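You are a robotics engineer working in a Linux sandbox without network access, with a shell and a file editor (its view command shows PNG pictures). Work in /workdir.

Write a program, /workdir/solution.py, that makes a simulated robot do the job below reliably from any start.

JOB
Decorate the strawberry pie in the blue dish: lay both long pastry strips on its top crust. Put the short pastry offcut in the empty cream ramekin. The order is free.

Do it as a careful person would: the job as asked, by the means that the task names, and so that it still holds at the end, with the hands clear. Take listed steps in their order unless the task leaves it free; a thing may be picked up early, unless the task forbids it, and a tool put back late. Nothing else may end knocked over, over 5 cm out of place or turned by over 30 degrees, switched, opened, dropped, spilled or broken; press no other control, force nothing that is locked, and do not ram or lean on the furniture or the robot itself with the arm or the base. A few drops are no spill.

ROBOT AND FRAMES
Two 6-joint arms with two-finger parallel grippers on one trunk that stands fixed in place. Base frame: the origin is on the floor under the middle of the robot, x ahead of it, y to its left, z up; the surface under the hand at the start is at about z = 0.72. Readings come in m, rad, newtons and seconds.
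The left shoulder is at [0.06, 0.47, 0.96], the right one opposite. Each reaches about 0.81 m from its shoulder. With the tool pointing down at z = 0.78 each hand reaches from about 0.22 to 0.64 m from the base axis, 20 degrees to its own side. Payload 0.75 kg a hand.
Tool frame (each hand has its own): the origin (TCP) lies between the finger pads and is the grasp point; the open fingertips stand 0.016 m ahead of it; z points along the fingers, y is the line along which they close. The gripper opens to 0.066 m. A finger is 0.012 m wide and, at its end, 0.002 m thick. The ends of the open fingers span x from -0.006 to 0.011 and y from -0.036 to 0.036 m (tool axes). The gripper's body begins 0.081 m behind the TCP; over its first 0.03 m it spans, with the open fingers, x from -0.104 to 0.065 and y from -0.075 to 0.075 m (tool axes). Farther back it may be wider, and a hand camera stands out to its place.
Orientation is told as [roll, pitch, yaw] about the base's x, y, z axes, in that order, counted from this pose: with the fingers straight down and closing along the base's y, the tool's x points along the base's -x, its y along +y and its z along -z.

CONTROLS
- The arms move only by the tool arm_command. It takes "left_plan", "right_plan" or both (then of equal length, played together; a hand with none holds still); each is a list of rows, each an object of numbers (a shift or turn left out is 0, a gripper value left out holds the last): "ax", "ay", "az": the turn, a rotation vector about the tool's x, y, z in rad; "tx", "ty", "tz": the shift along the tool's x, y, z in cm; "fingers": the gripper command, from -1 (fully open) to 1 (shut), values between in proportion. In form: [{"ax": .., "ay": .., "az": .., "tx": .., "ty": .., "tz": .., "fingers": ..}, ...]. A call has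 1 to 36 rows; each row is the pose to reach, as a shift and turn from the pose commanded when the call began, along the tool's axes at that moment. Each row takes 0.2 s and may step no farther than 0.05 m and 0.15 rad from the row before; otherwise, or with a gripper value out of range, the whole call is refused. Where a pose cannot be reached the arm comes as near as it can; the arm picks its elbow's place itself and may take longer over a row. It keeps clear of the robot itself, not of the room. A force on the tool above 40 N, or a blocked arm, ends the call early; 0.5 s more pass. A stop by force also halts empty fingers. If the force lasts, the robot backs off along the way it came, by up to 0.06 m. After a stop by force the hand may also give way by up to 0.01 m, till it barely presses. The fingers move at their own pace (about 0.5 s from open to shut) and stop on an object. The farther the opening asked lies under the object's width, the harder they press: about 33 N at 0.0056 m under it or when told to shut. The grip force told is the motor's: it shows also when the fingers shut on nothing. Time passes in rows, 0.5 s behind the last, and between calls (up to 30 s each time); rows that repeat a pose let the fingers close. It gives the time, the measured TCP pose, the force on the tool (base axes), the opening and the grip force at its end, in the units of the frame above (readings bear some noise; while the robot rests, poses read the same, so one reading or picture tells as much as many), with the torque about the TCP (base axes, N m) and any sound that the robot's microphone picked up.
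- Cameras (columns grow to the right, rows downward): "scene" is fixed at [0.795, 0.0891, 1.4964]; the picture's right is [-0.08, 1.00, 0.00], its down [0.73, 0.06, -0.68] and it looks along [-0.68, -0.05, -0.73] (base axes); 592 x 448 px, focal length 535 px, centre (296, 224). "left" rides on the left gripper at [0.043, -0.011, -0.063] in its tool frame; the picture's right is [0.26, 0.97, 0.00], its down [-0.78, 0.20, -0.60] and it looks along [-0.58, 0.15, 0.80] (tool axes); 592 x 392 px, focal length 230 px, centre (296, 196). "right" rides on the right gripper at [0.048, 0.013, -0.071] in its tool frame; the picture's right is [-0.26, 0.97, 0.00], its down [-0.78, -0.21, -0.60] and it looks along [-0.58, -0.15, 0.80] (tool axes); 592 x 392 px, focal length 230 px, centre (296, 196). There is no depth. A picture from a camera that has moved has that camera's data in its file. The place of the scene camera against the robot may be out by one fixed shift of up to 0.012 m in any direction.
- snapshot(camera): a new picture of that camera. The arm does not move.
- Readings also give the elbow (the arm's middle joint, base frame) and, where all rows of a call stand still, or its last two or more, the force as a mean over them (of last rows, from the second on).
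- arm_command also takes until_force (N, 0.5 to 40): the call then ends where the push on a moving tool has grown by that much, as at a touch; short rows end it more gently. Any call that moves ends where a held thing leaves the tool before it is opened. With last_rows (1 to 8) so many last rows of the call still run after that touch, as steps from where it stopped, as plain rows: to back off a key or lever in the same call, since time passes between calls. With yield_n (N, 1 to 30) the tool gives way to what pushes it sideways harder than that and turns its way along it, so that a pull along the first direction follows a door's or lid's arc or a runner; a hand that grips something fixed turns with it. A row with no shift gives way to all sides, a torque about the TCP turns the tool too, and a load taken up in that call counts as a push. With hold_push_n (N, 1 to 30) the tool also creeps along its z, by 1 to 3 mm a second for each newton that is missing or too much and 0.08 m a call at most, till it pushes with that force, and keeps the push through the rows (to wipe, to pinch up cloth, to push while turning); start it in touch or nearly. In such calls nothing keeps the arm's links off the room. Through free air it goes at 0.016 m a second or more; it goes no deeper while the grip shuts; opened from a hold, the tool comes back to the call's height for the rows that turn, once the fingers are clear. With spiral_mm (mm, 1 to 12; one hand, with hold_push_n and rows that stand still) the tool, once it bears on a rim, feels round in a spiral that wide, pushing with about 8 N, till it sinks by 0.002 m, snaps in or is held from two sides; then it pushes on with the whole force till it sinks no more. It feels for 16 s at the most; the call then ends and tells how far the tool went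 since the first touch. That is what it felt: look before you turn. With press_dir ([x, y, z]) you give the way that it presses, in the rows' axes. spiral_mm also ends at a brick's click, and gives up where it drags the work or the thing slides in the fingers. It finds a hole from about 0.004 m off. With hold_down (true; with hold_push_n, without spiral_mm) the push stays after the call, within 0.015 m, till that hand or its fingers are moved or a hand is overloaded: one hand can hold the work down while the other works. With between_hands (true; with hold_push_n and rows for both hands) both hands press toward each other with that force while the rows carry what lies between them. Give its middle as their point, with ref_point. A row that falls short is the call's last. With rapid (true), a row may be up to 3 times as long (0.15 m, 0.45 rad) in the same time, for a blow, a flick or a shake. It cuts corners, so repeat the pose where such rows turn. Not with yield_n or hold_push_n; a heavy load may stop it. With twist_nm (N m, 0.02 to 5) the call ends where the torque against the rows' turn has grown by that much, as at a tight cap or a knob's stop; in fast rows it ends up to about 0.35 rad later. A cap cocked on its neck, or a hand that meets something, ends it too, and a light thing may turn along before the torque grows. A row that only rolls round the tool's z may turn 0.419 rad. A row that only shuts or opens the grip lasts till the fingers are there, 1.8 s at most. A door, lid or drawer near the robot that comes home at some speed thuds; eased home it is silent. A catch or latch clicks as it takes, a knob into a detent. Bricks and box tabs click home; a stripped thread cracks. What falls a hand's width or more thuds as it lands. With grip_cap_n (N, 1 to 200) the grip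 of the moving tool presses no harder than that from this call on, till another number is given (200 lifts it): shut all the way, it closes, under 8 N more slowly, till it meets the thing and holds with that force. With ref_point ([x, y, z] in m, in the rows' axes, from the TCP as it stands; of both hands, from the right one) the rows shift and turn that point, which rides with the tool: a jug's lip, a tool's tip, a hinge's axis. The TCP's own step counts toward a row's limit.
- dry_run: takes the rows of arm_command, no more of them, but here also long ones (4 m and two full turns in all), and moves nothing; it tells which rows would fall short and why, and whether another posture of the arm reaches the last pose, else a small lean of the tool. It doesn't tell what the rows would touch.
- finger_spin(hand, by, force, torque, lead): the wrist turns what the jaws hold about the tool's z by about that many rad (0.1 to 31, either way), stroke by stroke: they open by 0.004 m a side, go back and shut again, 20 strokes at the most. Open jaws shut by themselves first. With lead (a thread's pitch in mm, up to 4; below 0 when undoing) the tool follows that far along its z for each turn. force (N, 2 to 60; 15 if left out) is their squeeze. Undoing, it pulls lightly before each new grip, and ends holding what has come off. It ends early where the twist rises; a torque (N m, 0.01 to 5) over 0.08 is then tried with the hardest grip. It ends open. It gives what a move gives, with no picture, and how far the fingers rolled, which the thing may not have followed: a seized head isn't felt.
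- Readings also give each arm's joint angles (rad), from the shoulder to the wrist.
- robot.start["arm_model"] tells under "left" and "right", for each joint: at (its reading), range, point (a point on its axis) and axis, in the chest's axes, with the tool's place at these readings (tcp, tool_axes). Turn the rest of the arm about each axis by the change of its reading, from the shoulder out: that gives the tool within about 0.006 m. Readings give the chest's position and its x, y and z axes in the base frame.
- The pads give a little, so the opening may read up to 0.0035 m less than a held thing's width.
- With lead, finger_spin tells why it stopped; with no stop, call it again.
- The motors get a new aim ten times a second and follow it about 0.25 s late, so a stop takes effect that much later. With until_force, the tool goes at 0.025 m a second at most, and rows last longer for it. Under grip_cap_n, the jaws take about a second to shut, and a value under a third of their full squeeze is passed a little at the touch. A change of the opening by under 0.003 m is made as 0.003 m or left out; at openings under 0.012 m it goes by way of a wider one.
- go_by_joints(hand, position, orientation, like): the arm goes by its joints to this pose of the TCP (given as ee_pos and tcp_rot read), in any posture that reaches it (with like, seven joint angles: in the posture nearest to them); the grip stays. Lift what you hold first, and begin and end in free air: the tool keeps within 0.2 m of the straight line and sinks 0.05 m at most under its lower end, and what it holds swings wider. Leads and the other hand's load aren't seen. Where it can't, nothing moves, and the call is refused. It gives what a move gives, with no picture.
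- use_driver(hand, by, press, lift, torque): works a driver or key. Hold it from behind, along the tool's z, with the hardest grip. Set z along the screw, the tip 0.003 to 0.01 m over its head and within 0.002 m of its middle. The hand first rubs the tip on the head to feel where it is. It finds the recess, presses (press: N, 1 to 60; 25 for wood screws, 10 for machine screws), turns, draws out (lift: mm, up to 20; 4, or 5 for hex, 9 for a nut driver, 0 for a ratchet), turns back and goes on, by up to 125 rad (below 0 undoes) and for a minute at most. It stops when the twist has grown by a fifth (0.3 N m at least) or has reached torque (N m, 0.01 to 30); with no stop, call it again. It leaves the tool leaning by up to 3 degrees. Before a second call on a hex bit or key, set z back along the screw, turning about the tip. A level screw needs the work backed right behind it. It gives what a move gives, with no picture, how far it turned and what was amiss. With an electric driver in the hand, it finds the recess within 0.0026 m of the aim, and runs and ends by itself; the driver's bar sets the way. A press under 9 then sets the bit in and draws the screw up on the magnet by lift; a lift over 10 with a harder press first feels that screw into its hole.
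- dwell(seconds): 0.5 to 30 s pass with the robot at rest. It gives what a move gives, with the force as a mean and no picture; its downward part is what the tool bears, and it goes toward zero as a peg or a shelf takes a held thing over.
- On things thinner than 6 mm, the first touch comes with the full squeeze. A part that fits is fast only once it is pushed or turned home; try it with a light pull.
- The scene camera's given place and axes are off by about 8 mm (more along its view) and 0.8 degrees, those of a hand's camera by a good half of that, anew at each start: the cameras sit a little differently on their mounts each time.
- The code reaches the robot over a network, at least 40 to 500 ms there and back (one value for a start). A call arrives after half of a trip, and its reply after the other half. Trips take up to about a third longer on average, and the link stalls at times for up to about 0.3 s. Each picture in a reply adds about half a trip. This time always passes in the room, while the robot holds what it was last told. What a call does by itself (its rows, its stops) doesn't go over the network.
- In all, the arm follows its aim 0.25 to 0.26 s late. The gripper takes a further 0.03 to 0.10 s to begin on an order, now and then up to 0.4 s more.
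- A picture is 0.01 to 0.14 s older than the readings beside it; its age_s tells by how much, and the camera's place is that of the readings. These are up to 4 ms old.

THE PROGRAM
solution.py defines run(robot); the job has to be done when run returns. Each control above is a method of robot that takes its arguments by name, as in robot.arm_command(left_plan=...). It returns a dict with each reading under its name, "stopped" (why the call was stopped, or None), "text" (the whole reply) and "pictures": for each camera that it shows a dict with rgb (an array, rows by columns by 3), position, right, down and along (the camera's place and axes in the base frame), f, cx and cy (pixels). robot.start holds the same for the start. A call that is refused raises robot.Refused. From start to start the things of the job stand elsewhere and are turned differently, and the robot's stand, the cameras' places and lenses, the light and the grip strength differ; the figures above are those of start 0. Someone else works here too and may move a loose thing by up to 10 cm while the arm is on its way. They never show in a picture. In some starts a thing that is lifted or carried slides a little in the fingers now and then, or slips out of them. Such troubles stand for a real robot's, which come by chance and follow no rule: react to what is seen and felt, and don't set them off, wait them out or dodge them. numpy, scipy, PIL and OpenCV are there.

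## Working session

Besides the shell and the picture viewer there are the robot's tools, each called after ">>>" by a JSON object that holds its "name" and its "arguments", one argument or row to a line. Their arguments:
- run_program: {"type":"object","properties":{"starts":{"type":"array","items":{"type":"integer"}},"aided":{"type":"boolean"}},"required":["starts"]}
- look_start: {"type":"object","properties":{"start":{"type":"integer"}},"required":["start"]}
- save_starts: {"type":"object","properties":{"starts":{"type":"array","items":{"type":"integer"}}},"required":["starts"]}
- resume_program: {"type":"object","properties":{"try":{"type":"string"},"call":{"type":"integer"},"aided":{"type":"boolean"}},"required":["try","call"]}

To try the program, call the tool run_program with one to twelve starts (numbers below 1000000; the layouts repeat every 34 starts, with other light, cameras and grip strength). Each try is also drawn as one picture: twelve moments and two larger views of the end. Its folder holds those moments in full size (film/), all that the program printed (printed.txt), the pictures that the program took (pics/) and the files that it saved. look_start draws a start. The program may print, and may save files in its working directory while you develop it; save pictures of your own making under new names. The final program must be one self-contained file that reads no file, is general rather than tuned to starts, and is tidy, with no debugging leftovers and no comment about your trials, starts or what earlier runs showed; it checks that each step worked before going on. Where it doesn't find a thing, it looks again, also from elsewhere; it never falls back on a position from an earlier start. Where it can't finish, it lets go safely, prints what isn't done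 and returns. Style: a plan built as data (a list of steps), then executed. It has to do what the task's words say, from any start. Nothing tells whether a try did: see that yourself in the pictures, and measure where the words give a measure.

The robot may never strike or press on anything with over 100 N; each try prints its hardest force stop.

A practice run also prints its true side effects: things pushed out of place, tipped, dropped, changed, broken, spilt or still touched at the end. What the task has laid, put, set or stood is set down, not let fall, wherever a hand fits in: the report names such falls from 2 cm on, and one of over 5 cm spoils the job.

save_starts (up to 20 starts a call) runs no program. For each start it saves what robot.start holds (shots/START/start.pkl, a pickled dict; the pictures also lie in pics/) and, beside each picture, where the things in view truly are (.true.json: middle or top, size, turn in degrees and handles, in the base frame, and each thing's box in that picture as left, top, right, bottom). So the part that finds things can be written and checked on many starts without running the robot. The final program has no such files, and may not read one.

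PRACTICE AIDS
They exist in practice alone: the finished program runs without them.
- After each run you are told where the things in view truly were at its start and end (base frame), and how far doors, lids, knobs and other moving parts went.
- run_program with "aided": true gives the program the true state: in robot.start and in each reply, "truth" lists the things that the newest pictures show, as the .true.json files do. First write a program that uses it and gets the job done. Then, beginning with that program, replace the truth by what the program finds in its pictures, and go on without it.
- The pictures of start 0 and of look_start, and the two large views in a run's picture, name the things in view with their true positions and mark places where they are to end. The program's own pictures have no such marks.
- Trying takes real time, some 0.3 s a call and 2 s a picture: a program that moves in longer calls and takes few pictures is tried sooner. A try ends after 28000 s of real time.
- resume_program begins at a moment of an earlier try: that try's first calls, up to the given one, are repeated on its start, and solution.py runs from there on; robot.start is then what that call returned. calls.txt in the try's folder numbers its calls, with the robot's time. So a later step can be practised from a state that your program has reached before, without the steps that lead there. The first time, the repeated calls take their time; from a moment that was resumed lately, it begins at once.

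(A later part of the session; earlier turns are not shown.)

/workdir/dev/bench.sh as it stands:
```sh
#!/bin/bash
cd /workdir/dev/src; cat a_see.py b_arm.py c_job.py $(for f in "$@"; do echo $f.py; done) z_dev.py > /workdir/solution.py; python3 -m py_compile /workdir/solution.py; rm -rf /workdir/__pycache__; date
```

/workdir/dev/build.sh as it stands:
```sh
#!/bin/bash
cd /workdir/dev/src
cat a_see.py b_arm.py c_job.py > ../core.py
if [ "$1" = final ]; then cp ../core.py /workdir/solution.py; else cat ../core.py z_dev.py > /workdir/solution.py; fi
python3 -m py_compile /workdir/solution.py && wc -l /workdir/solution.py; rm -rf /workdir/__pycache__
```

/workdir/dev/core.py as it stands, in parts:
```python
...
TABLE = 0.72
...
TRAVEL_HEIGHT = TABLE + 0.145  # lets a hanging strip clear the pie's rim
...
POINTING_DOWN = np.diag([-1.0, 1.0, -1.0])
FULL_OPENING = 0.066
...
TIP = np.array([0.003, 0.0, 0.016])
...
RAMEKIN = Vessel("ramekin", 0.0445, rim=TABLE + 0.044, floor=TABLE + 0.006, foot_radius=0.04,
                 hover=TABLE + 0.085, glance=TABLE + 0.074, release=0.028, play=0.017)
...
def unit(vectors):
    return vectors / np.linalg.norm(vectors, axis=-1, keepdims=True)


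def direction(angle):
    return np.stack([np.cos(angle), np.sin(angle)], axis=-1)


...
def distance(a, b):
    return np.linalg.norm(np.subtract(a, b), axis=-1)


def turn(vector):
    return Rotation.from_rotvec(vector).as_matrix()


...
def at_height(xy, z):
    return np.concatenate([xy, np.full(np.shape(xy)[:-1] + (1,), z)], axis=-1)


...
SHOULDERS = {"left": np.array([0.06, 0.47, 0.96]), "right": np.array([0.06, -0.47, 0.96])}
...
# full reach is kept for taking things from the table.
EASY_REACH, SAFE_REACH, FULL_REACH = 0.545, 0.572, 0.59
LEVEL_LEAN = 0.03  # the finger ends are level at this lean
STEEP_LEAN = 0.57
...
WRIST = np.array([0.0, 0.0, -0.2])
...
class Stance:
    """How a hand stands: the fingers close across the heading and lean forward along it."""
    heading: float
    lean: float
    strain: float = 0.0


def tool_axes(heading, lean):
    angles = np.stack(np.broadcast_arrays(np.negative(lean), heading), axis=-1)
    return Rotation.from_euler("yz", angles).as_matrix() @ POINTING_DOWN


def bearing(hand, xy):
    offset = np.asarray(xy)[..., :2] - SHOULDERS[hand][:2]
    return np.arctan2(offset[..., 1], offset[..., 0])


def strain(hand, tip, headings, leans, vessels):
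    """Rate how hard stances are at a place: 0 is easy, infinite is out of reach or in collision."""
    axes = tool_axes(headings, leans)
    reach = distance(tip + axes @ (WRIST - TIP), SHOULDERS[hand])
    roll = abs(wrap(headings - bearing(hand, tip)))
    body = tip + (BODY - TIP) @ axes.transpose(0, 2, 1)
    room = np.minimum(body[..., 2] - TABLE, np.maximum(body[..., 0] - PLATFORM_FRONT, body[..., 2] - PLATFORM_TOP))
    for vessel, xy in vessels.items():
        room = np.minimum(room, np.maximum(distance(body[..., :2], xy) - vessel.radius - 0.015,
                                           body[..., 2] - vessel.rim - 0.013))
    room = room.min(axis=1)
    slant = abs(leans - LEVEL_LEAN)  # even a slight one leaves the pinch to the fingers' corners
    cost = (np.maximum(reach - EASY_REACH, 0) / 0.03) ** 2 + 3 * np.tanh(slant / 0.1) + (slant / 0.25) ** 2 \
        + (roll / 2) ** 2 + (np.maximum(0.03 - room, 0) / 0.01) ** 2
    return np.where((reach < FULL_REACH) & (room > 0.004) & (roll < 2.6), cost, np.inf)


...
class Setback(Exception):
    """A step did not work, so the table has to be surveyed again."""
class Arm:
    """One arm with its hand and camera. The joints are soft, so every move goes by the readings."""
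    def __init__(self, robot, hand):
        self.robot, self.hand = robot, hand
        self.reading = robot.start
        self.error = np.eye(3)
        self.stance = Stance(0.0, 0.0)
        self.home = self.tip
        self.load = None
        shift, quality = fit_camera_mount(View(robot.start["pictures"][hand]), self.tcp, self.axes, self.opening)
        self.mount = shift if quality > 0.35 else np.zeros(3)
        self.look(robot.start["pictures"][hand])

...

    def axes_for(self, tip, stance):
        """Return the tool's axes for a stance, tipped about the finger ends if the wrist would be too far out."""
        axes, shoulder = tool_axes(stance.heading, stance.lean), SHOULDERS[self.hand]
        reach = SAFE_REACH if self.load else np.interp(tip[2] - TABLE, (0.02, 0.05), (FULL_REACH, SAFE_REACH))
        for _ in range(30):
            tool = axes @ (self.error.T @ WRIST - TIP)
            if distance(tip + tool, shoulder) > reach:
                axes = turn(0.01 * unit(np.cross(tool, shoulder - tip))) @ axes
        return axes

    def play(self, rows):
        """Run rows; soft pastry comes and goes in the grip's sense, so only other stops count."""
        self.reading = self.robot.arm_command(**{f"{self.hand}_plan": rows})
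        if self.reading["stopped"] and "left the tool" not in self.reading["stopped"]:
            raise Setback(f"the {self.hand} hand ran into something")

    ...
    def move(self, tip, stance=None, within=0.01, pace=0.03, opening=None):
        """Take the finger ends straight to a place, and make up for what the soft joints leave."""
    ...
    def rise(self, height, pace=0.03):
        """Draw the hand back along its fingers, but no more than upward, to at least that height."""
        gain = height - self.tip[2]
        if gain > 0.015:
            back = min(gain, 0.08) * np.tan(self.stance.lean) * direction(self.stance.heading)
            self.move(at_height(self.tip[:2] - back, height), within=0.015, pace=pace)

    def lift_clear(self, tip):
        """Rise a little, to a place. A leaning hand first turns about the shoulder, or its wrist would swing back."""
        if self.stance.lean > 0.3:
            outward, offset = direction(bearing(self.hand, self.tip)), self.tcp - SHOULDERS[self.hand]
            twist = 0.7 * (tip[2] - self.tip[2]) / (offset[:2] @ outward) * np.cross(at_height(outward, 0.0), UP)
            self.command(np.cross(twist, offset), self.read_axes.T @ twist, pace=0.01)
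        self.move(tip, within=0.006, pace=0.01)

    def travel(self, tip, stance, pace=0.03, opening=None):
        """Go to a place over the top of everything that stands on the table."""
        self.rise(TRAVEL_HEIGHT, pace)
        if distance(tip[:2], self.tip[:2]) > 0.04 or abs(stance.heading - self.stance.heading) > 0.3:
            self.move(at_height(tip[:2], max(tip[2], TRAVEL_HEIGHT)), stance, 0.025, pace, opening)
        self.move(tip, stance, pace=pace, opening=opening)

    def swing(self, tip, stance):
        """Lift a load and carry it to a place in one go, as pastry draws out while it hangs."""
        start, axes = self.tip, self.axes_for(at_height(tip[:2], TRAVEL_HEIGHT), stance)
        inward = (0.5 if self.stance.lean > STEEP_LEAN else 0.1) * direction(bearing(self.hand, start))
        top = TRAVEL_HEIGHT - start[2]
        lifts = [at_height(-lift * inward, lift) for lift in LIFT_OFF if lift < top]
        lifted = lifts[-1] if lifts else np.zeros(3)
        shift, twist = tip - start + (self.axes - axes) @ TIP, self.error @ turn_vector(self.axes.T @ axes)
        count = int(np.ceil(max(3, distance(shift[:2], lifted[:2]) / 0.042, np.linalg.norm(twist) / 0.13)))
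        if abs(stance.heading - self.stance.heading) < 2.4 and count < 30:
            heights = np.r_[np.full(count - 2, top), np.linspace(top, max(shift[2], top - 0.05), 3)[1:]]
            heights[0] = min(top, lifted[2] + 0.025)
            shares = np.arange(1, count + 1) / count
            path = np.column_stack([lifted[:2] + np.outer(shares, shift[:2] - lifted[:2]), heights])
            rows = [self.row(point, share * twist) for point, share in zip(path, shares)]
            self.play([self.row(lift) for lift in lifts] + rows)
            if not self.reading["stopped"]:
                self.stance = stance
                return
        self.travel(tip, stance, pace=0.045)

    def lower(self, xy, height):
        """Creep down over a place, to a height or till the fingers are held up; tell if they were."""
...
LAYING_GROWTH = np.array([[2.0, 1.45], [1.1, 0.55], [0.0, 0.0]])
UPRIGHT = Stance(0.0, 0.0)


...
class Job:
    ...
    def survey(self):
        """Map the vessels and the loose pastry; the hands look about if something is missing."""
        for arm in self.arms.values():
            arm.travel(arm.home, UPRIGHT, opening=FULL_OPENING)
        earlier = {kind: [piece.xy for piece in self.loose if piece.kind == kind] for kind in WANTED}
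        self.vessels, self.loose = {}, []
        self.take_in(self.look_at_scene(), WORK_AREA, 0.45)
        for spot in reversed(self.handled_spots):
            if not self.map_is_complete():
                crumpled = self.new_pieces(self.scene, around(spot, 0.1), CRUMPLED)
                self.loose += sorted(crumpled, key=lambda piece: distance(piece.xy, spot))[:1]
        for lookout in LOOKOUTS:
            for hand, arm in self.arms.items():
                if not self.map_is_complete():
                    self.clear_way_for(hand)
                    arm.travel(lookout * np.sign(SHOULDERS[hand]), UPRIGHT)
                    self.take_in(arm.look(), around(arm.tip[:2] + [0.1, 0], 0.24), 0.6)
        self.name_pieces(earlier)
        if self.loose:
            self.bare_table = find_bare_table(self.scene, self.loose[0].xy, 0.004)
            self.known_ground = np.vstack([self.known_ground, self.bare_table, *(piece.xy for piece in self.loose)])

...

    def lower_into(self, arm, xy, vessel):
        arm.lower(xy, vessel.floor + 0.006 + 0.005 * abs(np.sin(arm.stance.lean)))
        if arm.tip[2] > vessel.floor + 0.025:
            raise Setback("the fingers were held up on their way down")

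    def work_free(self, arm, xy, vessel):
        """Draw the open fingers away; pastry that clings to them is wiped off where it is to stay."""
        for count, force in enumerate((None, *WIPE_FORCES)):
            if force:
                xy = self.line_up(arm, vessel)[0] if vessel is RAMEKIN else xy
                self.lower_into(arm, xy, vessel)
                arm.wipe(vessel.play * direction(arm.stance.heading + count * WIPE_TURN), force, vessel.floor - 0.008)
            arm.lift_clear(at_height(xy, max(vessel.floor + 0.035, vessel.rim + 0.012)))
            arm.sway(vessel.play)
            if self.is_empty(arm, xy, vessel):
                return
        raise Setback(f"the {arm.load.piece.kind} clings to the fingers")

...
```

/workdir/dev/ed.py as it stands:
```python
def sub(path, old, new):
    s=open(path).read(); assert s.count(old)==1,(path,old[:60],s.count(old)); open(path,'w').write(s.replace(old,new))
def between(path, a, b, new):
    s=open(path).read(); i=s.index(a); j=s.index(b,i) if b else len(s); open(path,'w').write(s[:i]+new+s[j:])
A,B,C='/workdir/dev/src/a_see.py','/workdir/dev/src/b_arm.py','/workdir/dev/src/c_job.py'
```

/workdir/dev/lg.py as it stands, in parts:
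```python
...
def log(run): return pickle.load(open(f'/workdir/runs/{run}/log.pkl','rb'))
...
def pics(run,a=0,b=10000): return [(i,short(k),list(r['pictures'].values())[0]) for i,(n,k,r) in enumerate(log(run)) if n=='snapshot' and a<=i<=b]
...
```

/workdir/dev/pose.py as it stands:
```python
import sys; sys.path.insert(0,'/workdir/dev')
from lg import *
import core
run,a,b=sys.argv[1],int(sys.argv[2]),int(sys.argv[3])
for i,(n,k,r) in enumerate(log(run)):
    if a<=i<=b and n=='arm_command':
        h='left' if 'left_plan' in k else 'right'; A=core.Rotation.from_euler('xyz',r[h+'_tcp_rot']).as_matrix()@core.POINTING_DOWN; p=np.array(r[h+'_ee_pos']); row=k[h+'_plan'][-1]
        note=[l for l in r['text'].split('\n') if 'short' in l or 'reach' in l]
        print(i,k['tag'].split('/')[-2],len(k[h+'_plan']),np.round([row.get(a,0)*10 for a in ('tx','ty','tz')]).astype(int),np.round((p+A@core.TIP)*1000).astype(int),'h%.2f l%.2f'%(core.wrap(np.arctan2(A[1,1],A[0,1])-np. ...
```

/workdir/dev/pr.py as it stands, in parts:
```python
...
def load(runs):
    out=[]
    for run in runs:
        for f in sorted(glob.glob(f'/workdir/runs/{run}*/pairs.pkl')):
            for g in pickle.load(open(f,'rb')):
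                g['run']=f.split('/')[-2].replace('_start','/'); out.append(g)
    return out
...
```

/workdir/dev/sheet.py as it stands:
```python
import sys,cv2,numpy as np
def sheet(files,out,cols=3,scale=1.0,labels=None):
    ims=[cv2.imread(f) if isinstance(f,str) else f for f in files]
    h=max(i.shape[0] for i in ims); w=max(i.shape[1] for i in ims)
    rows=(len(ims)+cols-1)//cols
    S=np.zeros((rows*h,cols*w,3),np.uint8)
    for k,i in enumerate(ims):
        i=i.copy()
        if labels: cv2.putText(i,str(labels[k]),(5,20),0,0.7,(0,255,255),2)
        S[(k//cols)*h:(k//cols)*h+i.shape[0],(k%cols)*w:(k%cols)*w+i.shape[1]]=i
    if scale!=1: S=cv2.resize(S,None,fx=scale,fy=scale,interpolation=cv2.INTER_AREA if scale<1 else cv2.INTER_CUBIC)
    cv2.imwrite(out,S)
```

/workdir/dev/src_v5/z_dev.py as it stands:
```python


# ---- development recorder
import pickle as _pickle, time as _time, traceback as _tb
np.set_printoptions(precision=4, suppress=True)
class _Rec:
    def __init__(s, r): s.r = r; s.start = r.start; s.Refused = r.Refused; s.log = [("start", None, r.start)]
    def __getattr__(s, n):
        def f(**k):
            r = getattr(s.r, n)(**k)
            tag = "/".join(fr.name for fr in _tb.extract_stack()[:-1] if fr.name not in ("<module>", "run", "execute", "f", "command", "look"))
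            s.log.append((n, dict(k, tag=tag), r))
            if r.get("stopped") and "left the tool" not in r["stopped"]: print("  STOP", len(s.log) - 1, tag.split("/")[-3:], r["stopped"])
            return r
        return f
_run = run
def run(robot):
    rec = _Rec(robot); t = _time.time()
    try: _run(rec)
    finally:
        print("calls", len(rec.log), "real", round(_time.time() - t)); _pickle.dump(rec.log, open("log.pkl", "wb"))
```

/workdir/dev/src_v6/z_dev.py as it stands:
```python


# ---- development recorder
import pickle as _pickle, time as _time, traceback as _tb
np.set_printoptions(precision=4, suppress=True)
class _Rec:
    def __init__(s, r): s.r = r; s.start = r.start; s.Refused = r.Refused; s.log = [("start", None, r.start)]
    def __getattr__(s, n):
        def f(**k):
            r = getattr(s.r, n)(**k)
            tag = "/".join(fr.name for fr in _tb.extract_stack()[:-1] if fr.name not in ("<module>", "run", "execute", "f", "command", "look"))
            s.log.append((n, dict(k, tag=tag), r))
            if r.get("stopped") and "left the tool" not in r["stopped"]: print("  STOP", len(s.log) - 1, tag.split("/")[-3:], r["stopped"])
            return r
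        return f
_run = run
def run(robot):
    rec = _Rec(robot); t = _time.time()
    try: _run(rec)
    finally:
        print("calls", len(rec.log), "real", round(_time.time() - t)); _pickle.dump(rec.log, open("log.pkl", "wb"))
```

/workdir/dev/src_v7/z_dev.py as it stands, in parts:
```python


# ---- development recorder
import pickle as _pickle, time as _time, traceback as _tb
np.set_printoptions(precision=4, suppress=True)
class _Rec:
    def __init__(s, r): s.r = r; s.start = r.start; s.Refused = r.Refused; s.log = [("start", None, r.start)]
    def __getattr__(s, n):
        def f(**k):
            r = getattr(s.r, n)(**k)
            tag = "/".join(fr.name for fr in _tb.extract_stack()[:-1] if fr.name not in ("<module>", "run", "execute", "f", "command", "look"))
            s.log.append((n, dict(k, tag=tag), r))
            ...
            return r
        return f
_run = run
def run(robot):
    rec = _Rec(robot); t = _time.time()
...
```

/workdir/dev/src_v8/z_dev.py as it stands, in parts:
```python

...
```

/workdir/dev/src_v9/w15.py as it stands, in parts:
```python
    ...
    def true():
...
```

```bash
cd /workdir; python3 dev/pose.py 071_start149 272 302 j | cut -c1-130; python3 dev/pose.py 071_start153 165 176 j | cut -c1-130
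```

```text
273 lower 1 [3 3 8] [449  46 729] h0.97 l0.40 R567 [-17 -22   8] [ 0.9   1.08  0.92  0.1   0.76 -0.11] 
274 lower 1 [1 1 3] [450  48 728] h0.97 l0.40 R568 [-15 -21   9] [ 0.9   1.08  0.91  0.1   0.76 -0.11] 
275 lower 1 [1 0 2] [450  49 728] h0.97 l0.41 R568 [ -8 -12   9] [ 0.9   1.08  0.91  0.1   0.75 -0.11] 
276 lower 1 [1 0 2] [450  49 728] h0.97 l0.41 R568 [ -8 -10  11] [ 0.9   1.08  0.9   0.1   0.75 -0.12] 
277 straddle 1 [-2  0 -5] [450  49 728] h0.97 l0.41 R568 [-6 -9  8] [ 0.9   1.08  0.9   0.1   0.75 -0.12] 
279 squeeze 1 [0 0 0] [450  49 729] h0.97 l0.41 R568 [-5 -8  6] [ 0.9   1.08  0.9   0.1   0.75 -0.12] 
280 squeeze 1 [0 0 0] [450  49 729] h0.97 l0.41 R568 [-6 -8  8] [ 0.9   1.08  0.9   0.1   0.75 -0.12] 
281 squeeze 1 [0 0 0] [450  49 729] h0.97 l0.41 R568 [ 0 -1  6] [ 0.9   1.08  0.9   0.1   0.75 -0.11] 
282 squeeze 1 [0 0 0] [450  49 729] h0.97 l0.41 R568 [ 2 -1  5] [ 0.9   1.08  0.9   0.1   0.75 -0.11] 
283 squeeze 1 [0 0 0] [450  49 729] h0.97 l0.41 R568 [ 0 -1  7] [ 0.9   1.08  0.9   0.1   0.75 -0.11] 
284 swing 11 [  -3 -270 -107] [ 651 -135  811] h0.54 l0.58 R566 [-23 -11   2] [ 0.49  0.96  0.92  0.12  0.69 -0.1 ] 
287 move 2 [ 16 -11  28] [ 659 -142  778] h0.53 l0.56 R572 [-25 -13   2] [ 0.48  1.04  0.87  0.1   0.68 -0.09] 
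289 move 3 [-25 -48  15] [ 711 -168  778] h0.54 l0.77 R572 [-14  -5   6] [ 0.4   1.09  0.86  0.3   0.45 -0.35] 
291 move 2 [-6 -5  5] [ 723 -173  778] h0.37 l0.82 R572 [-21 -10   7] [ 0.42  1.1   0.86 -0.02  0.36  0.1 ] 
294 lower 1 [10  2  5] [ 722 -170  774] h0.36 l0.83 R572 [-3 -2  4] [ 0.43  1.11  0.87 -0.05  0.34  0.13] 
295 lower 1 [10  0  4] [ 718 -170  764] h0.37 l0.82 R569 [6 3 5] [ 0.43  1.11  0.89 -0.03  0.32  0.11] 
296 lower 1 [9 0 5] [ 716 -171  758] h0.37 l0.82 R569 [-6 -3  7] [ 0.43  1.12  0.9  -0.05  0.31  0.12] 
297 lower 1 [8 0 6] [ 718 -170  758] h0.37 l0.83 R569 [ 2  0 10] [ 0.43  1.12  0.9  -0.05  0.29  0.13] 
298 lower 1 [1 0 1] [ 718 -170  758] h0.37 l0.83 R569 [-18  -8  13] [ 0.43  1.12  0.9  -0.03  0.29  0.11] 
299 move 5 [ -31    7 -126] [ 646 -196  826] h0.37 l0.72 R508 [19  9 -7] [ 0.44  0.74  1.35 -0.07  0.33  0.14] 
300 move 2 [-28   1 -26] [ 648 -195  864] h0.37 l0.77 R505 [18  8 -5] [ 0.44  0.68  1.37 -0.08  0.33  0.16] 
301 move 11 [ 71 294 -58] [453  45 884] h0.96 l0.46 R567 [-16 -20  -3] [ 0.9   0.81  0.92  0.06  0.96 -0.08] 
302 move 4 [42  1 84] [448  51 795] h0.98 l0.45 R561 [3 4 5] [ 0.91  0.94  0.97  0.11  0.8  -0.12] 
165 lower 1 [7 0 8] [506 -44 739] h-0.11 l0.80 R572 [ 3 -6  3] [ 1.02  1.16  0.87 -0.91  0.73  1.53] 
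166 lower 1 [5 1 3] [506 -44 736] h-0.11 l0.80 R571 [-4  7  6] [ 1.02  1.16  0.87 -0.92  0.72  1.55] 
167 lower 1 [4 1 2] [506 -42 731] h-0.10 l0.80 R572 [-2  3  6] [ 1.02  1.18  0.87 -0.92  0.72  1.56] 
168 lower 1 [2 0 1] [506 -42 729] h-0.10 l0.80 R571 [-1  1  5] [ 1.02  1.18  0.87 -0.93  0.72  1.56] 
169 set_opening 2 [0 0 0] [505 -42 728] h-0.10 l0.80 R571 [-2  4  0] [ 1.02  1.18  0.87 -0.93  0.72  1.56] 
170 lift_clear 2 [-16  -6 -10] [506 -43 730] h-0.11 l0.80 R572 [ 0  1 -1] [ 1.02  1.18  0.87 -0.93  0.72  1.56] 
171 move 3 [-17  -2 -18] [504 -39 742] h-0.10 l0.78 R572 [ 14 -21 -12] [ 1.02  1.15  0.87 -0.88  0.76  1.5 ] 
172 move 2 [-9 -4 -8] [504 -39 749] h-0.09 l0.77 R572 [ 2 -2 -9] [ 1.02  1.14  0.87 -0.86  0.78  1.48] 
173 move 1 [-5 -4 -3] [506 -42 756] h-0.10 l0.79 R572 [  8 -13  -8] [ 1.02  1.13  0.87 -0.87  0.77  1.49] 
174 sway 21 [-4  0 -4] [503 -47 763] h-0.10 l0.79 R573 [ 15 -26 -11] [ 1.03  1.12  0.86 -0.86  0.78  1.48] 
175 move 1 [-9  4 -7] [504 -44 775] h-0.10 l0.80 R569 [ 14 -23 -11] [ 1.03  1.09  0.89 -0.86  0.78  1.48] 
176 move 2 [-16   0  18] [529 -45 784] h-0.23 l0.84 R569 [-6  8 -1] [ 0.98  1.08  0.89 -0.88  0.68  1.34] 
```

View /workdir/runs/071_start149/film.png

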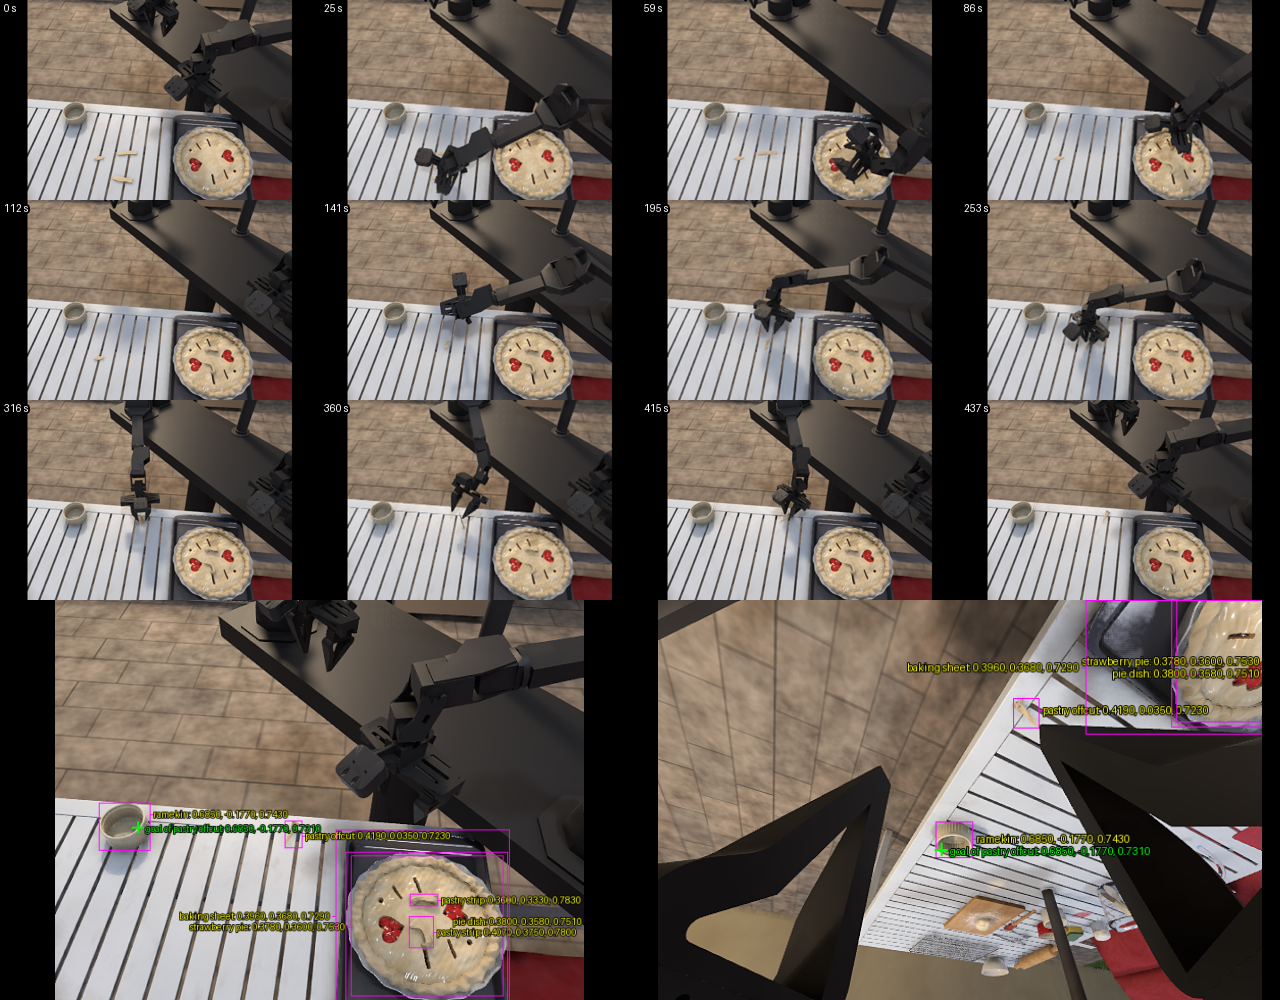

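```bash
cd /workdir; python3 - <<'E'
import sys; sys.path.insert(0,'dev')
from lg import *
L=log('071_start153')
P=[(i,t,p) for i,t,p in pics('071_start153',345,602)]
print([(i,t.split('/')[-1]) for i,t,p in P])
for i,(n,k,r) in enumerate(L):
    if n=='snapshot' and i>480:
        T={t['name']:t for t in r.get('truth',[])}
        if 'pastry offcut' in T and 'ramekin' in T: print(i,k['camera'],np.round(np.array(T['pastry offcut']['centre'])-T['ramekin']['centre'],3),T['pastry offcut']['top_z'])
sel=[x for x in P if x[0]>480][:20]
sheet([p['rgb'][...,::-1][:392] for i,t,p in sel],'dev/view/a.png',5,0.55,[f'{i} {t.split("/")[-1]}' for i,t,p in sel])
E
```

```text
[(349, 'look_at_scene'), (350, 'line_up'), (353, 'line_up'), (354, '_state'), (369, 'pastry_at_fingers'), (371, 'pastry_at_fingers'), (376, 'line_up'), (380, 'line_up'), (404, 'pastry_at_fingers'), (406, 'pastry_at_fingers'), (408, 'line_up'), (411, 'line_up'), (433, 'pastry_at_fingers'), (435, 'pastry_at_fingers'), (437, 'line_up'), (439, 'line_up'), (461, 'pastry_at_fingers'), (463, 'pastry_at_fingers'), (465, 'line_up'), (468, 'line_up'), (492, 'pastry_at_fingers'), (494, 'pastry_at_fingers'), (496, 'line_up'), (499, 'line_up'), (500, 'let_go'), (505, 'look_at_scene'), (509, 'hover_over_piece'), (514, 'look_at_scene'), (518, 'hover_over_piece'), (523, 'look_at_scene'), (527, 'hover_over_piece'), (532, 'look_at_scene'), (536, 'hover_over_piece'), (538, 'hover_over_piece'), (543, 'straddle'), (561, 'look_at_scene'), (568, 'look_at_scene'), (569, 'line_up'), (571, 'line_up'), (572, '_state'), (588, 'pastry_at_fingers'), (590, 'pastry_at_fingers'), (592, 'line_up'), (594, 'line_up'), (595, 'let_go'), (601, 'look_at_scene')]
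492 right [ 0.024  0.065 -0.02 ] 0.727
494 right [ 0.024  0.065 -0.02 ] 0.727
496 right [ 0.024  0.065 -0.02 ] 0.727
499 right [ 0.024  0.065 -0.02 ] 0.727
500 right [ 0.024  0.065 -0.02 ] 0.727
505 scene [ 0.024  0.065 -0.02 ] 0.727
509 right [ 0.024  0.065 -0.02 ] 0.727
514 scene [ 0.024  0.065 -0.02 ] 0.727
518 right [ 0.024  0.065 -0.02 ] 0.727
523 scene [ 0.024  0.065 -0.02 ] 0.727
527 right [ 0.024  0.065 -0.02 ] 0.727
532 scene [ 0.024  0.065 -0.02 ] 0.727
536 right [ 0.024  0.065 -0.02 ] 0.727
538 right [ 0.024  0.065 -0.02 ] 0.727
543 right [ 0.022  0.072 -0.02 ] 0.727
561 scene [ 0.021  0.084 -0.02 ] 0.727
568 scene [-0.005  0.019  0.059] 0.81
569 right [-0.005  0.019  0.059] 0.81
571 right [-0.001 -0.008  0.03 ] 0.78
572 right [ 0.005 -0.016  0.003] 0.762
588 right [ 0.011 -0.017 -0.011] 0.738
590 right [ 0.011 -0.017 -0.011] 0.738
592 right [ 0.011 -0.017 -0.011] 0.738
594 right [ 0.011 -0.017 -0.011] 0.738
595 right [ 0.011 -0.017 -0.011] 0.738
601 scene [ 0.011 -0.017 -0.011] 0.738
```

View /workdir/dev/view/a.png

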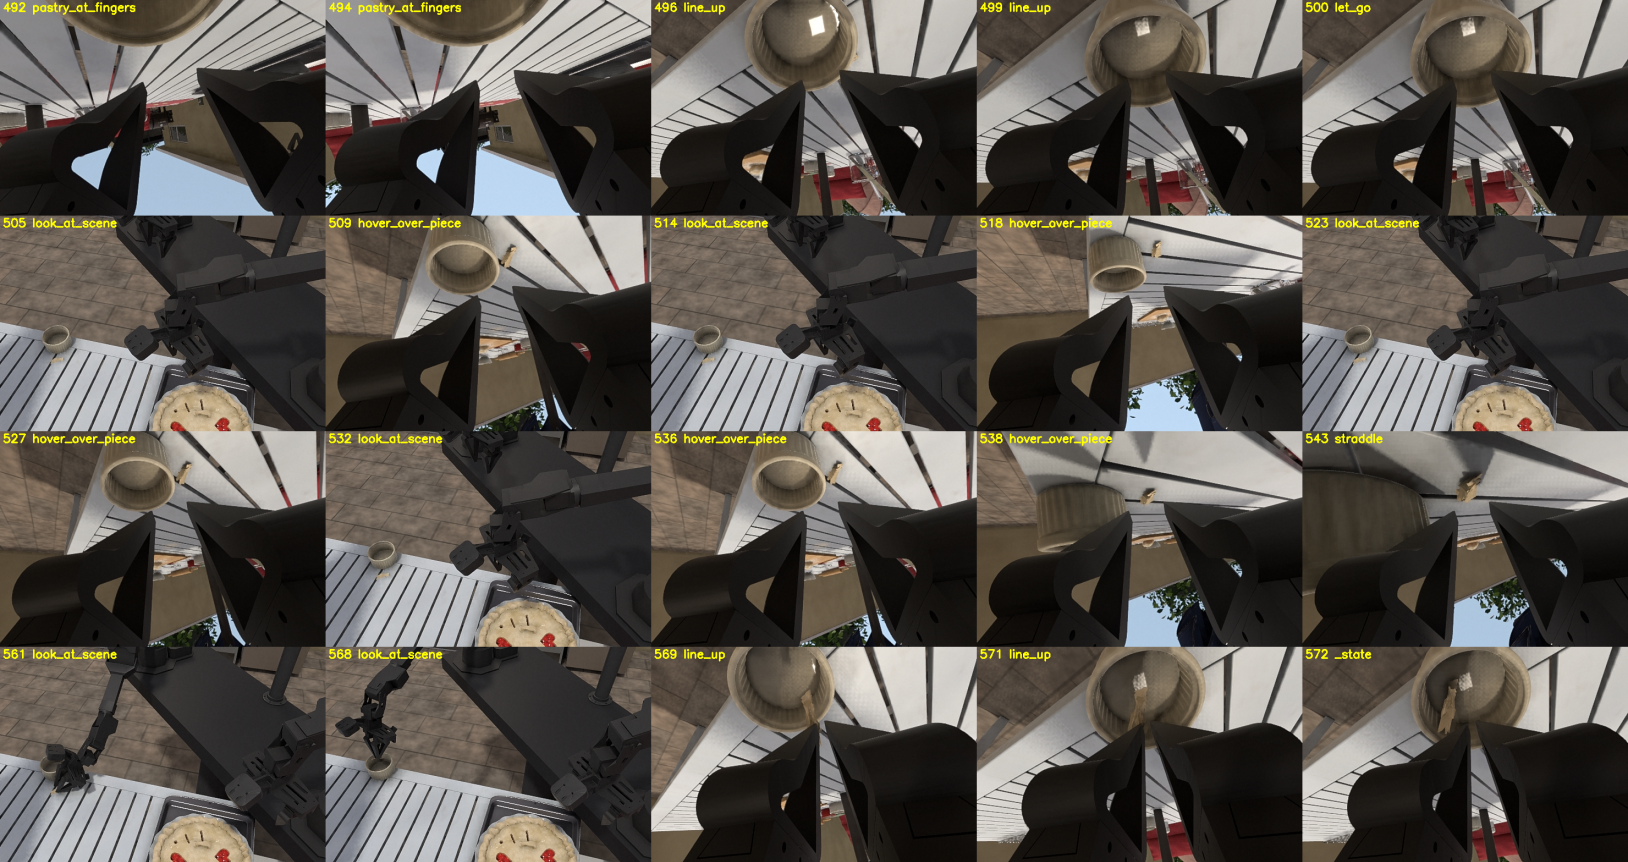

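```bash
cd /workdir; python3 - <<'E'
import sys; sys.path.insert(0,'dev')
from ed import *
sub(B,'''EASY_REACH, SAFE_REACH, FULL_REACH = 0.545, 0.572, 0.59
''','''EASY_REACH, SAFE_REACH, FULL_REACH, ARM_LENGTH = 0.545, 0.572, 0.59, 0.605
LEAST_WRIST_BEND = 0.22
''')
sub(B,'''def strain(hand, tip''','''def wrist_bend(hand, wrist, fingers):
    """Tell how far the wrist is from being straight or bent upward, where it would flip over."""
    offset = wrist - SHOULDERS[hand]
    reach, outward = np.linalg.norm(offset), bearing(hand, wrist)
    forearm_dip = np.arccos(min(reach / ARM_LENGTH, 1)) - np.arcsin(offset[2] / reach)
    ahead, aside = direction(outward + np.array([0, np.pi / 2])) @ fingers[:2]
    return np.hypot(max(np.arctan2(-fingers[2], ahead) - forearm_dip, 0), aside)


def strain(hand, tip''')
between(B,'    def axes_for(self','    def play(self','''    def axes_for(self, tip, stance):
        """Return the axes for a stance, tipped about the finger ends if the wrist would be too far out or straight."""
        axes, shoulder = tool_axes(stance.heading, stance.lean), SHOULDERS[self.hand]
        reach = SAFE_REACH if self.load else np.interp(tip[2] - TABLE, (0.02, 0.05), (FULL_REACH, SAFE_REACH))
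        for _ in range(30):
            tool = axes @ (self.error.T @ WRIST - TIP)
            inward = 0.01 * unit(np.cross(tool, shoulder - tip))
            if distance(tip + tool, shoulder) > reach:
                axes = turn(inward) @ axes
            elif wrist_bend(self.hand, tip + tool, axes @ self.error[2]) < LEAST_WRIST_BEND:
                axes = turn(-inward) @ axes
        return axes

''')
sub(B,'''        gain = height - self.tip[2]
        if gain > 0.015:
''','''        if self.stance.lean > 0.3 and self.tip[2] < RAMEKIN.rim - 0.003:
            self.lift_clear(at_height(self.tip[:2], RAMEKIN.rim + 0.012))
        gain = height - self.tip[2]
        if gain > 0.015:
''')
sub(B,'''    def swing(self, tip, stance):''','''    def go_home(self):
        """Go back to where the hand started; a wrist that has flipped over has to get there by its joints."""
        self.rise(TRAVEL_HEIGHT)
        *upper, roll, bend, _ = self.reading[f"{self.hand}_joint angles"]
        if abs(roll) > 2.2 or bend < 0:
            self.reading = self.robot.go_by_joints(hand=self.hand, position=(self.home - POINTING_DOWN @ TIP).tolist(),
                                                   orientation=[0, 0, 0], like=[*upper, 0, np.pi / 2, 0])
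            self.stance = UPRIGHT
        self.travel(self.home, UPRIGHT, opening=FULL_OPENING)

    def swing(self, tip, stance):''')
sub(C,'''UPRIGHT = Stance(0.0, 0.0)
''','')
sub(B,'''    strain: float = 0.0

''','''    strain: float = 0.0


UPRIGHT = Stance(0.0, 0.0)

''')
sub(B,'''        self.stance = Stance(0.0, 0.0)
''','''        self.stance = UPRIGHT
''')
sub(C,'''            arm.travel(arm.home, UPRIGHT, opening=FULL_OPENING)
''','''            arm.go_home()
''')
between(C,'    def lower_into(self','    def work_free(self','''    def lower_into(self, arm, xy, vessel):
        """Lower the fingers close to a vessel's floor; leaning steeply, they may come to rest on its rim first."""
        arm.lower(xy, vessel.floor + 0.006 + 0.005 * abs(np.sin(arm.stance.lean)))
        if arm.tip[2] > max(vessel.floor + 0.025, vessel.rim * (arm.stance.lean > STEEP_LEAN)):
            raise Setback("the fingers were held up on their way down")

''')
E
dev/build.sh >/dev/null; awk 'length>120' dev/core.py; python3 - <<'E'
import sys; sys.path.insert(0,'/workdir/dev')
from lg import *
import core
# check the wrist-bend model against the joint readings, and see how low the bend ran in ordinary work
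E_=[];low=[]
for run in ['071_start119','071_start149','071_start153','070_start204','070_start209','070_start115']:
    for i,(n,k,r) in enumerate(log(run)):
        if n!='arm_command': continue
        h='left' if 'left_plan' in k else 'right'; A=core.Rotation.from_euler('xyz',r[h+'_tcp_rot']).as_matrix()@core.POINTING_DOWN; p=np.array(r[h+'_ee_pos'])
        b=core.wrist_bend(h,p+A@core.WRIST,A[:,2]); q=r[h+'_joint angles']
        if abs(q[5])<0.5 and abs(q[4])<1.5: E_.append(b-q[5])
        if b<0.25 and run!='071_start119': low.append((run[-3:],i,k['tag'].split('/')[-3],round(b,2),q[4],q[5]))
print(len(E_),np.percentile(E_,[1,50,99])); print(low)
E
cat > dev/src/y4.py <<'E'


def run(robot):
    arm = Arm(robot, "left")
    arm.home = np.array([0.38, 0.26, 0.98]); arm.stance = Stance(-0.55, 0.86)
    arm.go_home()
    print(arm.tip, arm.reading["left_joint angles"])
    tip = np.array([0.565, 0.134, 0.834]); arm.travel(tip, Stance(-0.52, 0.87))
    print(arm.tip, arm.reading["left_joint angles"])
    arm.move(np.array([0.635, 0.10, 0.76]), Stance(-0.52, 0.87), 0.006)
    print(arm.tip, arm.reading["left_joint angles"])
    arm.go_home()
    print(arm.tip, arm.reading["left_joint angles"])
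E
dev/bench.sh y4; sed -n 128,140p runs/071_start119/calls.txt | cut -c1-150
```

```text
77 [0.0025 0.0063 0.0107]
[('149', 148, 'is_empty', np.float64(0.02), 2.529, 0.038), ('149', 149, 'is_empty', np.float64(0.01), 2.758, 0.038), ('149', 150, 'is_empty', np.float64(0.01), 2.826, 0.038), ('149', 151, 'is_empty', np.float64(0.01), 2.904, 0.04), ('149', 152, 'pastry_at_fingers', np.float64(0.01), 2.943, 0.04), ('149', 154, 'pastry_at_fingers', np.float64(0.01), 2.985, 0.042), ('149', 156, 'is_empty', np.float64(0.01), 2.937, 0.04), ('149', 157, 'is_empty', np.float64(0.01), 2.775, 0.038), ('153', 133, 'travel', np.float64(0.16), -0.445, 0.154), ('153', 134, 'travel', np.float64(0.08), -1.009, 0.077), ('115', 101, 'travel', np.float64(0.21), -0.288, 0.201), ('115', 103, 'hover_over_piece', np.float64(0.21), -0.393, 0.206), ('115', 139, 'is_empty', np.float64(0.02), 3.054, 0.218), ('115', 140, 'is_empty', np.float64(0.01), 3.077, 0.216), ('115', 141, 'is_empty', np.float64(0.01), 3.079, 0.216), ('115', 142, 'is_empty', np.float64(0.02), 3.068, 0.216), ('115', 143, 'pastry_at_fingers', np.float64(0.02), 3.054, 0.216), ('115', 145, 'pastry_at_fingers', np.float64(0.01), 3.079, 0.216), ('115', 163, 'is_empty', np.float64(0.02), 3.061, 0.225), ('115', 164, 'is_empty', np.float64(0.02), 3.053, 0.223), ('115', 165, 'is_empty', np.float64(0.02), 3.067, 0.223), ('115', 166, 'is_empty', np.float64(0.02), 3.061, 0.223), ('115', 167, 'pastry_at_fingers', np.float64(0.02), 3.061, 0.223), ('115', 169, 'pastry_at_fingers', np.float64(0.02), 3.056, 0.223)]
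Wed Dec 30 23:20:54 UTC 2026
128 141.1 s arm_command
129 142.4 s arm_command
130 143.1 s arm_command
131 143.9 s arm_command
132 144.6 s arm_command
133 145.4 s arm_command
134 146.1 s arm_command
135 146.9 s arm_command
136 147.8 s arm_command
137 148.5 s arm_command
138 149.3 s arm_command
139 150.0 s arm_command
140 150.8 s arm_command
```

>>> {"name": "resume_program", "arguments": {
  "try": "071_start119",
  "call": 135,
  "aided": true
}}

```text
start 119: the program crashed; ended at 147 s after 0 calls; force stops 0; side effects: none; picture: runs/072_start119/film.png
truly, at the start (base frame, m): pastry offcut middle [0.671, 0.077, 0.722]; ramekin middle [0.57, -0.103, 0.743], turned -26.0 degrees; pastry strip middle [0.581, 0.125, 0.722]; strawberry pie middle [0.378, 0.36, 0.753]; pastry strip middle [0.646, 0.201, 0.722]; pie dish middle [0.38, 0.358, 0.751], turned 45.0 degrees; baking sheet middle [0.396, 0.368, 0.729], turned 45.0 degrees
truly, at the end (base frame, m): pastry offcut middle [0.671, 0.077, 0.722]; ramekin middle [0.57, -0.103, 0.743], turned -26.0 degrees; pastry strip middle [0.361, 0.326, 0.783]; strawberry pie middle [0.378, 0.36, 0.753]; pastry strip middle [0.426, 0.416, 0.778]; pie dish middle [0.38, 0.358, 0.751], turned 45.0 degrees; baking sheet middle [0.396, 0.368, 0.729], turned 45.0 degrees
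calls 1 real 0
Traceback (most recent call last):
  File "solution.py", line 1258, in run
    try: _run(rec)
         ~~~~^^^^^
  File "solution.py", line 1230, in run
    arm = Arm(robot, "left")
  File "solution.py", line 518, in __init__
    shift, quality = fit_camera_mount(View(robot.start["pictures"][hand]), self.tcp, self.axes, self.opening)
                                           ~~~~~~~~~~~~~~~~~~~~~~~^^^^^^
KeyError: 'left'
```

```bash
cd /workdir; sed -i 's/^    arm = Arm(robot, "left")/    robot.start["pictures"] = robot.snapshot(camera="left")["pictures"]\n    arm = Arm(robot, "left")/' dev/src/y4.py; dev/bench.sh y4
```

```text
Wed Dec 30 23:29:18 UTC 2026
```

>>> {"name": "resume_program", "arguments": {
  "try": "071_start119",
  "call": 135,
  "aided": true
}}

```text
start 119: the program ran to its end; ended at 163 s after 10 calls; force stops 0; side effects: none; picture: runs/073_start119/film.png
truly, at the start (base frame, m): pastry offcut middle [0.671, 0.077, 0.722]; ramekin middle [0.57, -0.103, 0.743], turned -26.0 degrees; pastry strip middle [0.581, 0.125, 0.722]; strawberry pie middle [0.378, 0.36, 0.753]; pastry strip middle [0.646, 0.201, 0.722]; pie dish middle [0.38, 0.358, 0.751], turned 45.0 degrees; baking sheet middle [0.396, 0.368, 0.729], turned 45.0 degrees
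truly, at the end (base frame, m): pastry offcut middle [0.671, 0.077, 0.722]; ramekin middle [0.57, -0.103, 0.743], turned -26.0 degrees; pastry strip middle [0.361, 0.326, 0.783]; strawberry pie middle [0.378, 0.36, 0.753]; pastry strip middle [0.426, 0.416, 0.778]; pie dish middle [0.38, 0.358, 0.751], turned 45.0 degrees; baking sheet middle [0.396, 0.368, 0.729], turned 45.0 degrees
[0.3775 0.261  0.9736] [0.578, 0.112, 0.0, 1.669, 0.002, 1.377, 0.578]
[0.5666 0.1334 0.8356] [0.613, 0.613, 0.0, 1.578, -0.332, 0.225, 0.398]
[0.636  0.0978 0.759 ] [0.588, 0.988, 0.0, 1.15, -0.216, 0.227, 0.264]
[0.3768 0.2603 0.9807] [0.581, 0.089, 0.0, 1.672, -0.002, 1.37, 0.579]
calls 11 real 12
```

```bash
cd /workdir; python3 - <<'E'
import json,glob,numpy as np
for s in range(102,136):
    T={}
    for f in glob.glob(f'shots/{s}/pics/*scene*.true.json')+glob.glob(f'shots/{s}/*scene*.true.json'):
        d=json.load(open(f)); d=d if isinstance(d,list) else d.get('things',d)
        for t in d: T.setdefault(t['name'],[]).append(np.round(t['centre'][:2],3).tolist())
    if s%34 in (4,6,8,10,13,17,18):
        o=np.array(T['pastry offcut'][0]); print(s%34,{k:v for k,v in T.items() if k in('pastry offcut','ramekin','pastry strip','strawberry pie')}, np.linalg.norm(o-[.06,.47]).round(3), np.linalg.norm(o-[.06,-.47]).round(3))
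E
```

```text
4 {'pastry offcut': [[0.671, 0.077]], 'ramekin': [[0.615, -0.098]], 'pastry strip': [[0.581, 0.125], [0.646, 0.201]], 'strawberry pie': [[0.378, 0.36]]} 0.726 0.82
6 {'pastry offcut': [[0.671, 0.077]], 'ramekin': [[0.684, -0.159]], 'pastry strip': [[0.581, 0.125], [0.646, 0.201]], 'strawberry pie': [[0.378, 0.36]]} 0.726 0.82
8 {'pastry offcut': [[0.289, -0.388]], 'ramekin': [[0.242, -0.154]], 'pastry strip': [[0.337, -0.298], [0.413, -0.364]], 'strawberry pie': [[0.572, -0.096]]} 0.888 0.243
10 {'pastry offcut': [[0.742, 0.006]], 'ramekin': [[0.723, -0.199]], 'pastry strip': [[0.651, 0.055], [0.717, 0.13]], 'strawberry pie': [[0.449, 0.289]]} 0.825 0.832
13 {'pastry offcut': [[0.671, 0.077]], 'ramekin': [[0.647, -0.142]], 'pastry strip': [[0.581, 0.125], [0.646, 0.201]], 'strawberry pie': [[0.378, 0.36]]} 0.726 0.82
17 {'pastry offcut': [[0.671, 0.077]], 'ramekin': [[0.57, -0.103]], 'pastry strip': [[0.581, 0.125], [0.646, 0.201]], 'strawberry pie': [[0.378, 0.36]]} 0.726 0.82
18 {'pastry offcut': [[0.671, 0.077]], 'ramekin': [[0.624, -0.102]], 'pastry strip': [[0.581, 0.125], [0.646, 0.201]], 'strawberry pie': [[0.378, 0.36]]} 0.726 0.82
```

```bash
cd /workdir; dev/bench.sh probe
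```

```text
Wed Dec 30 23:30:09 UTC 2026
```

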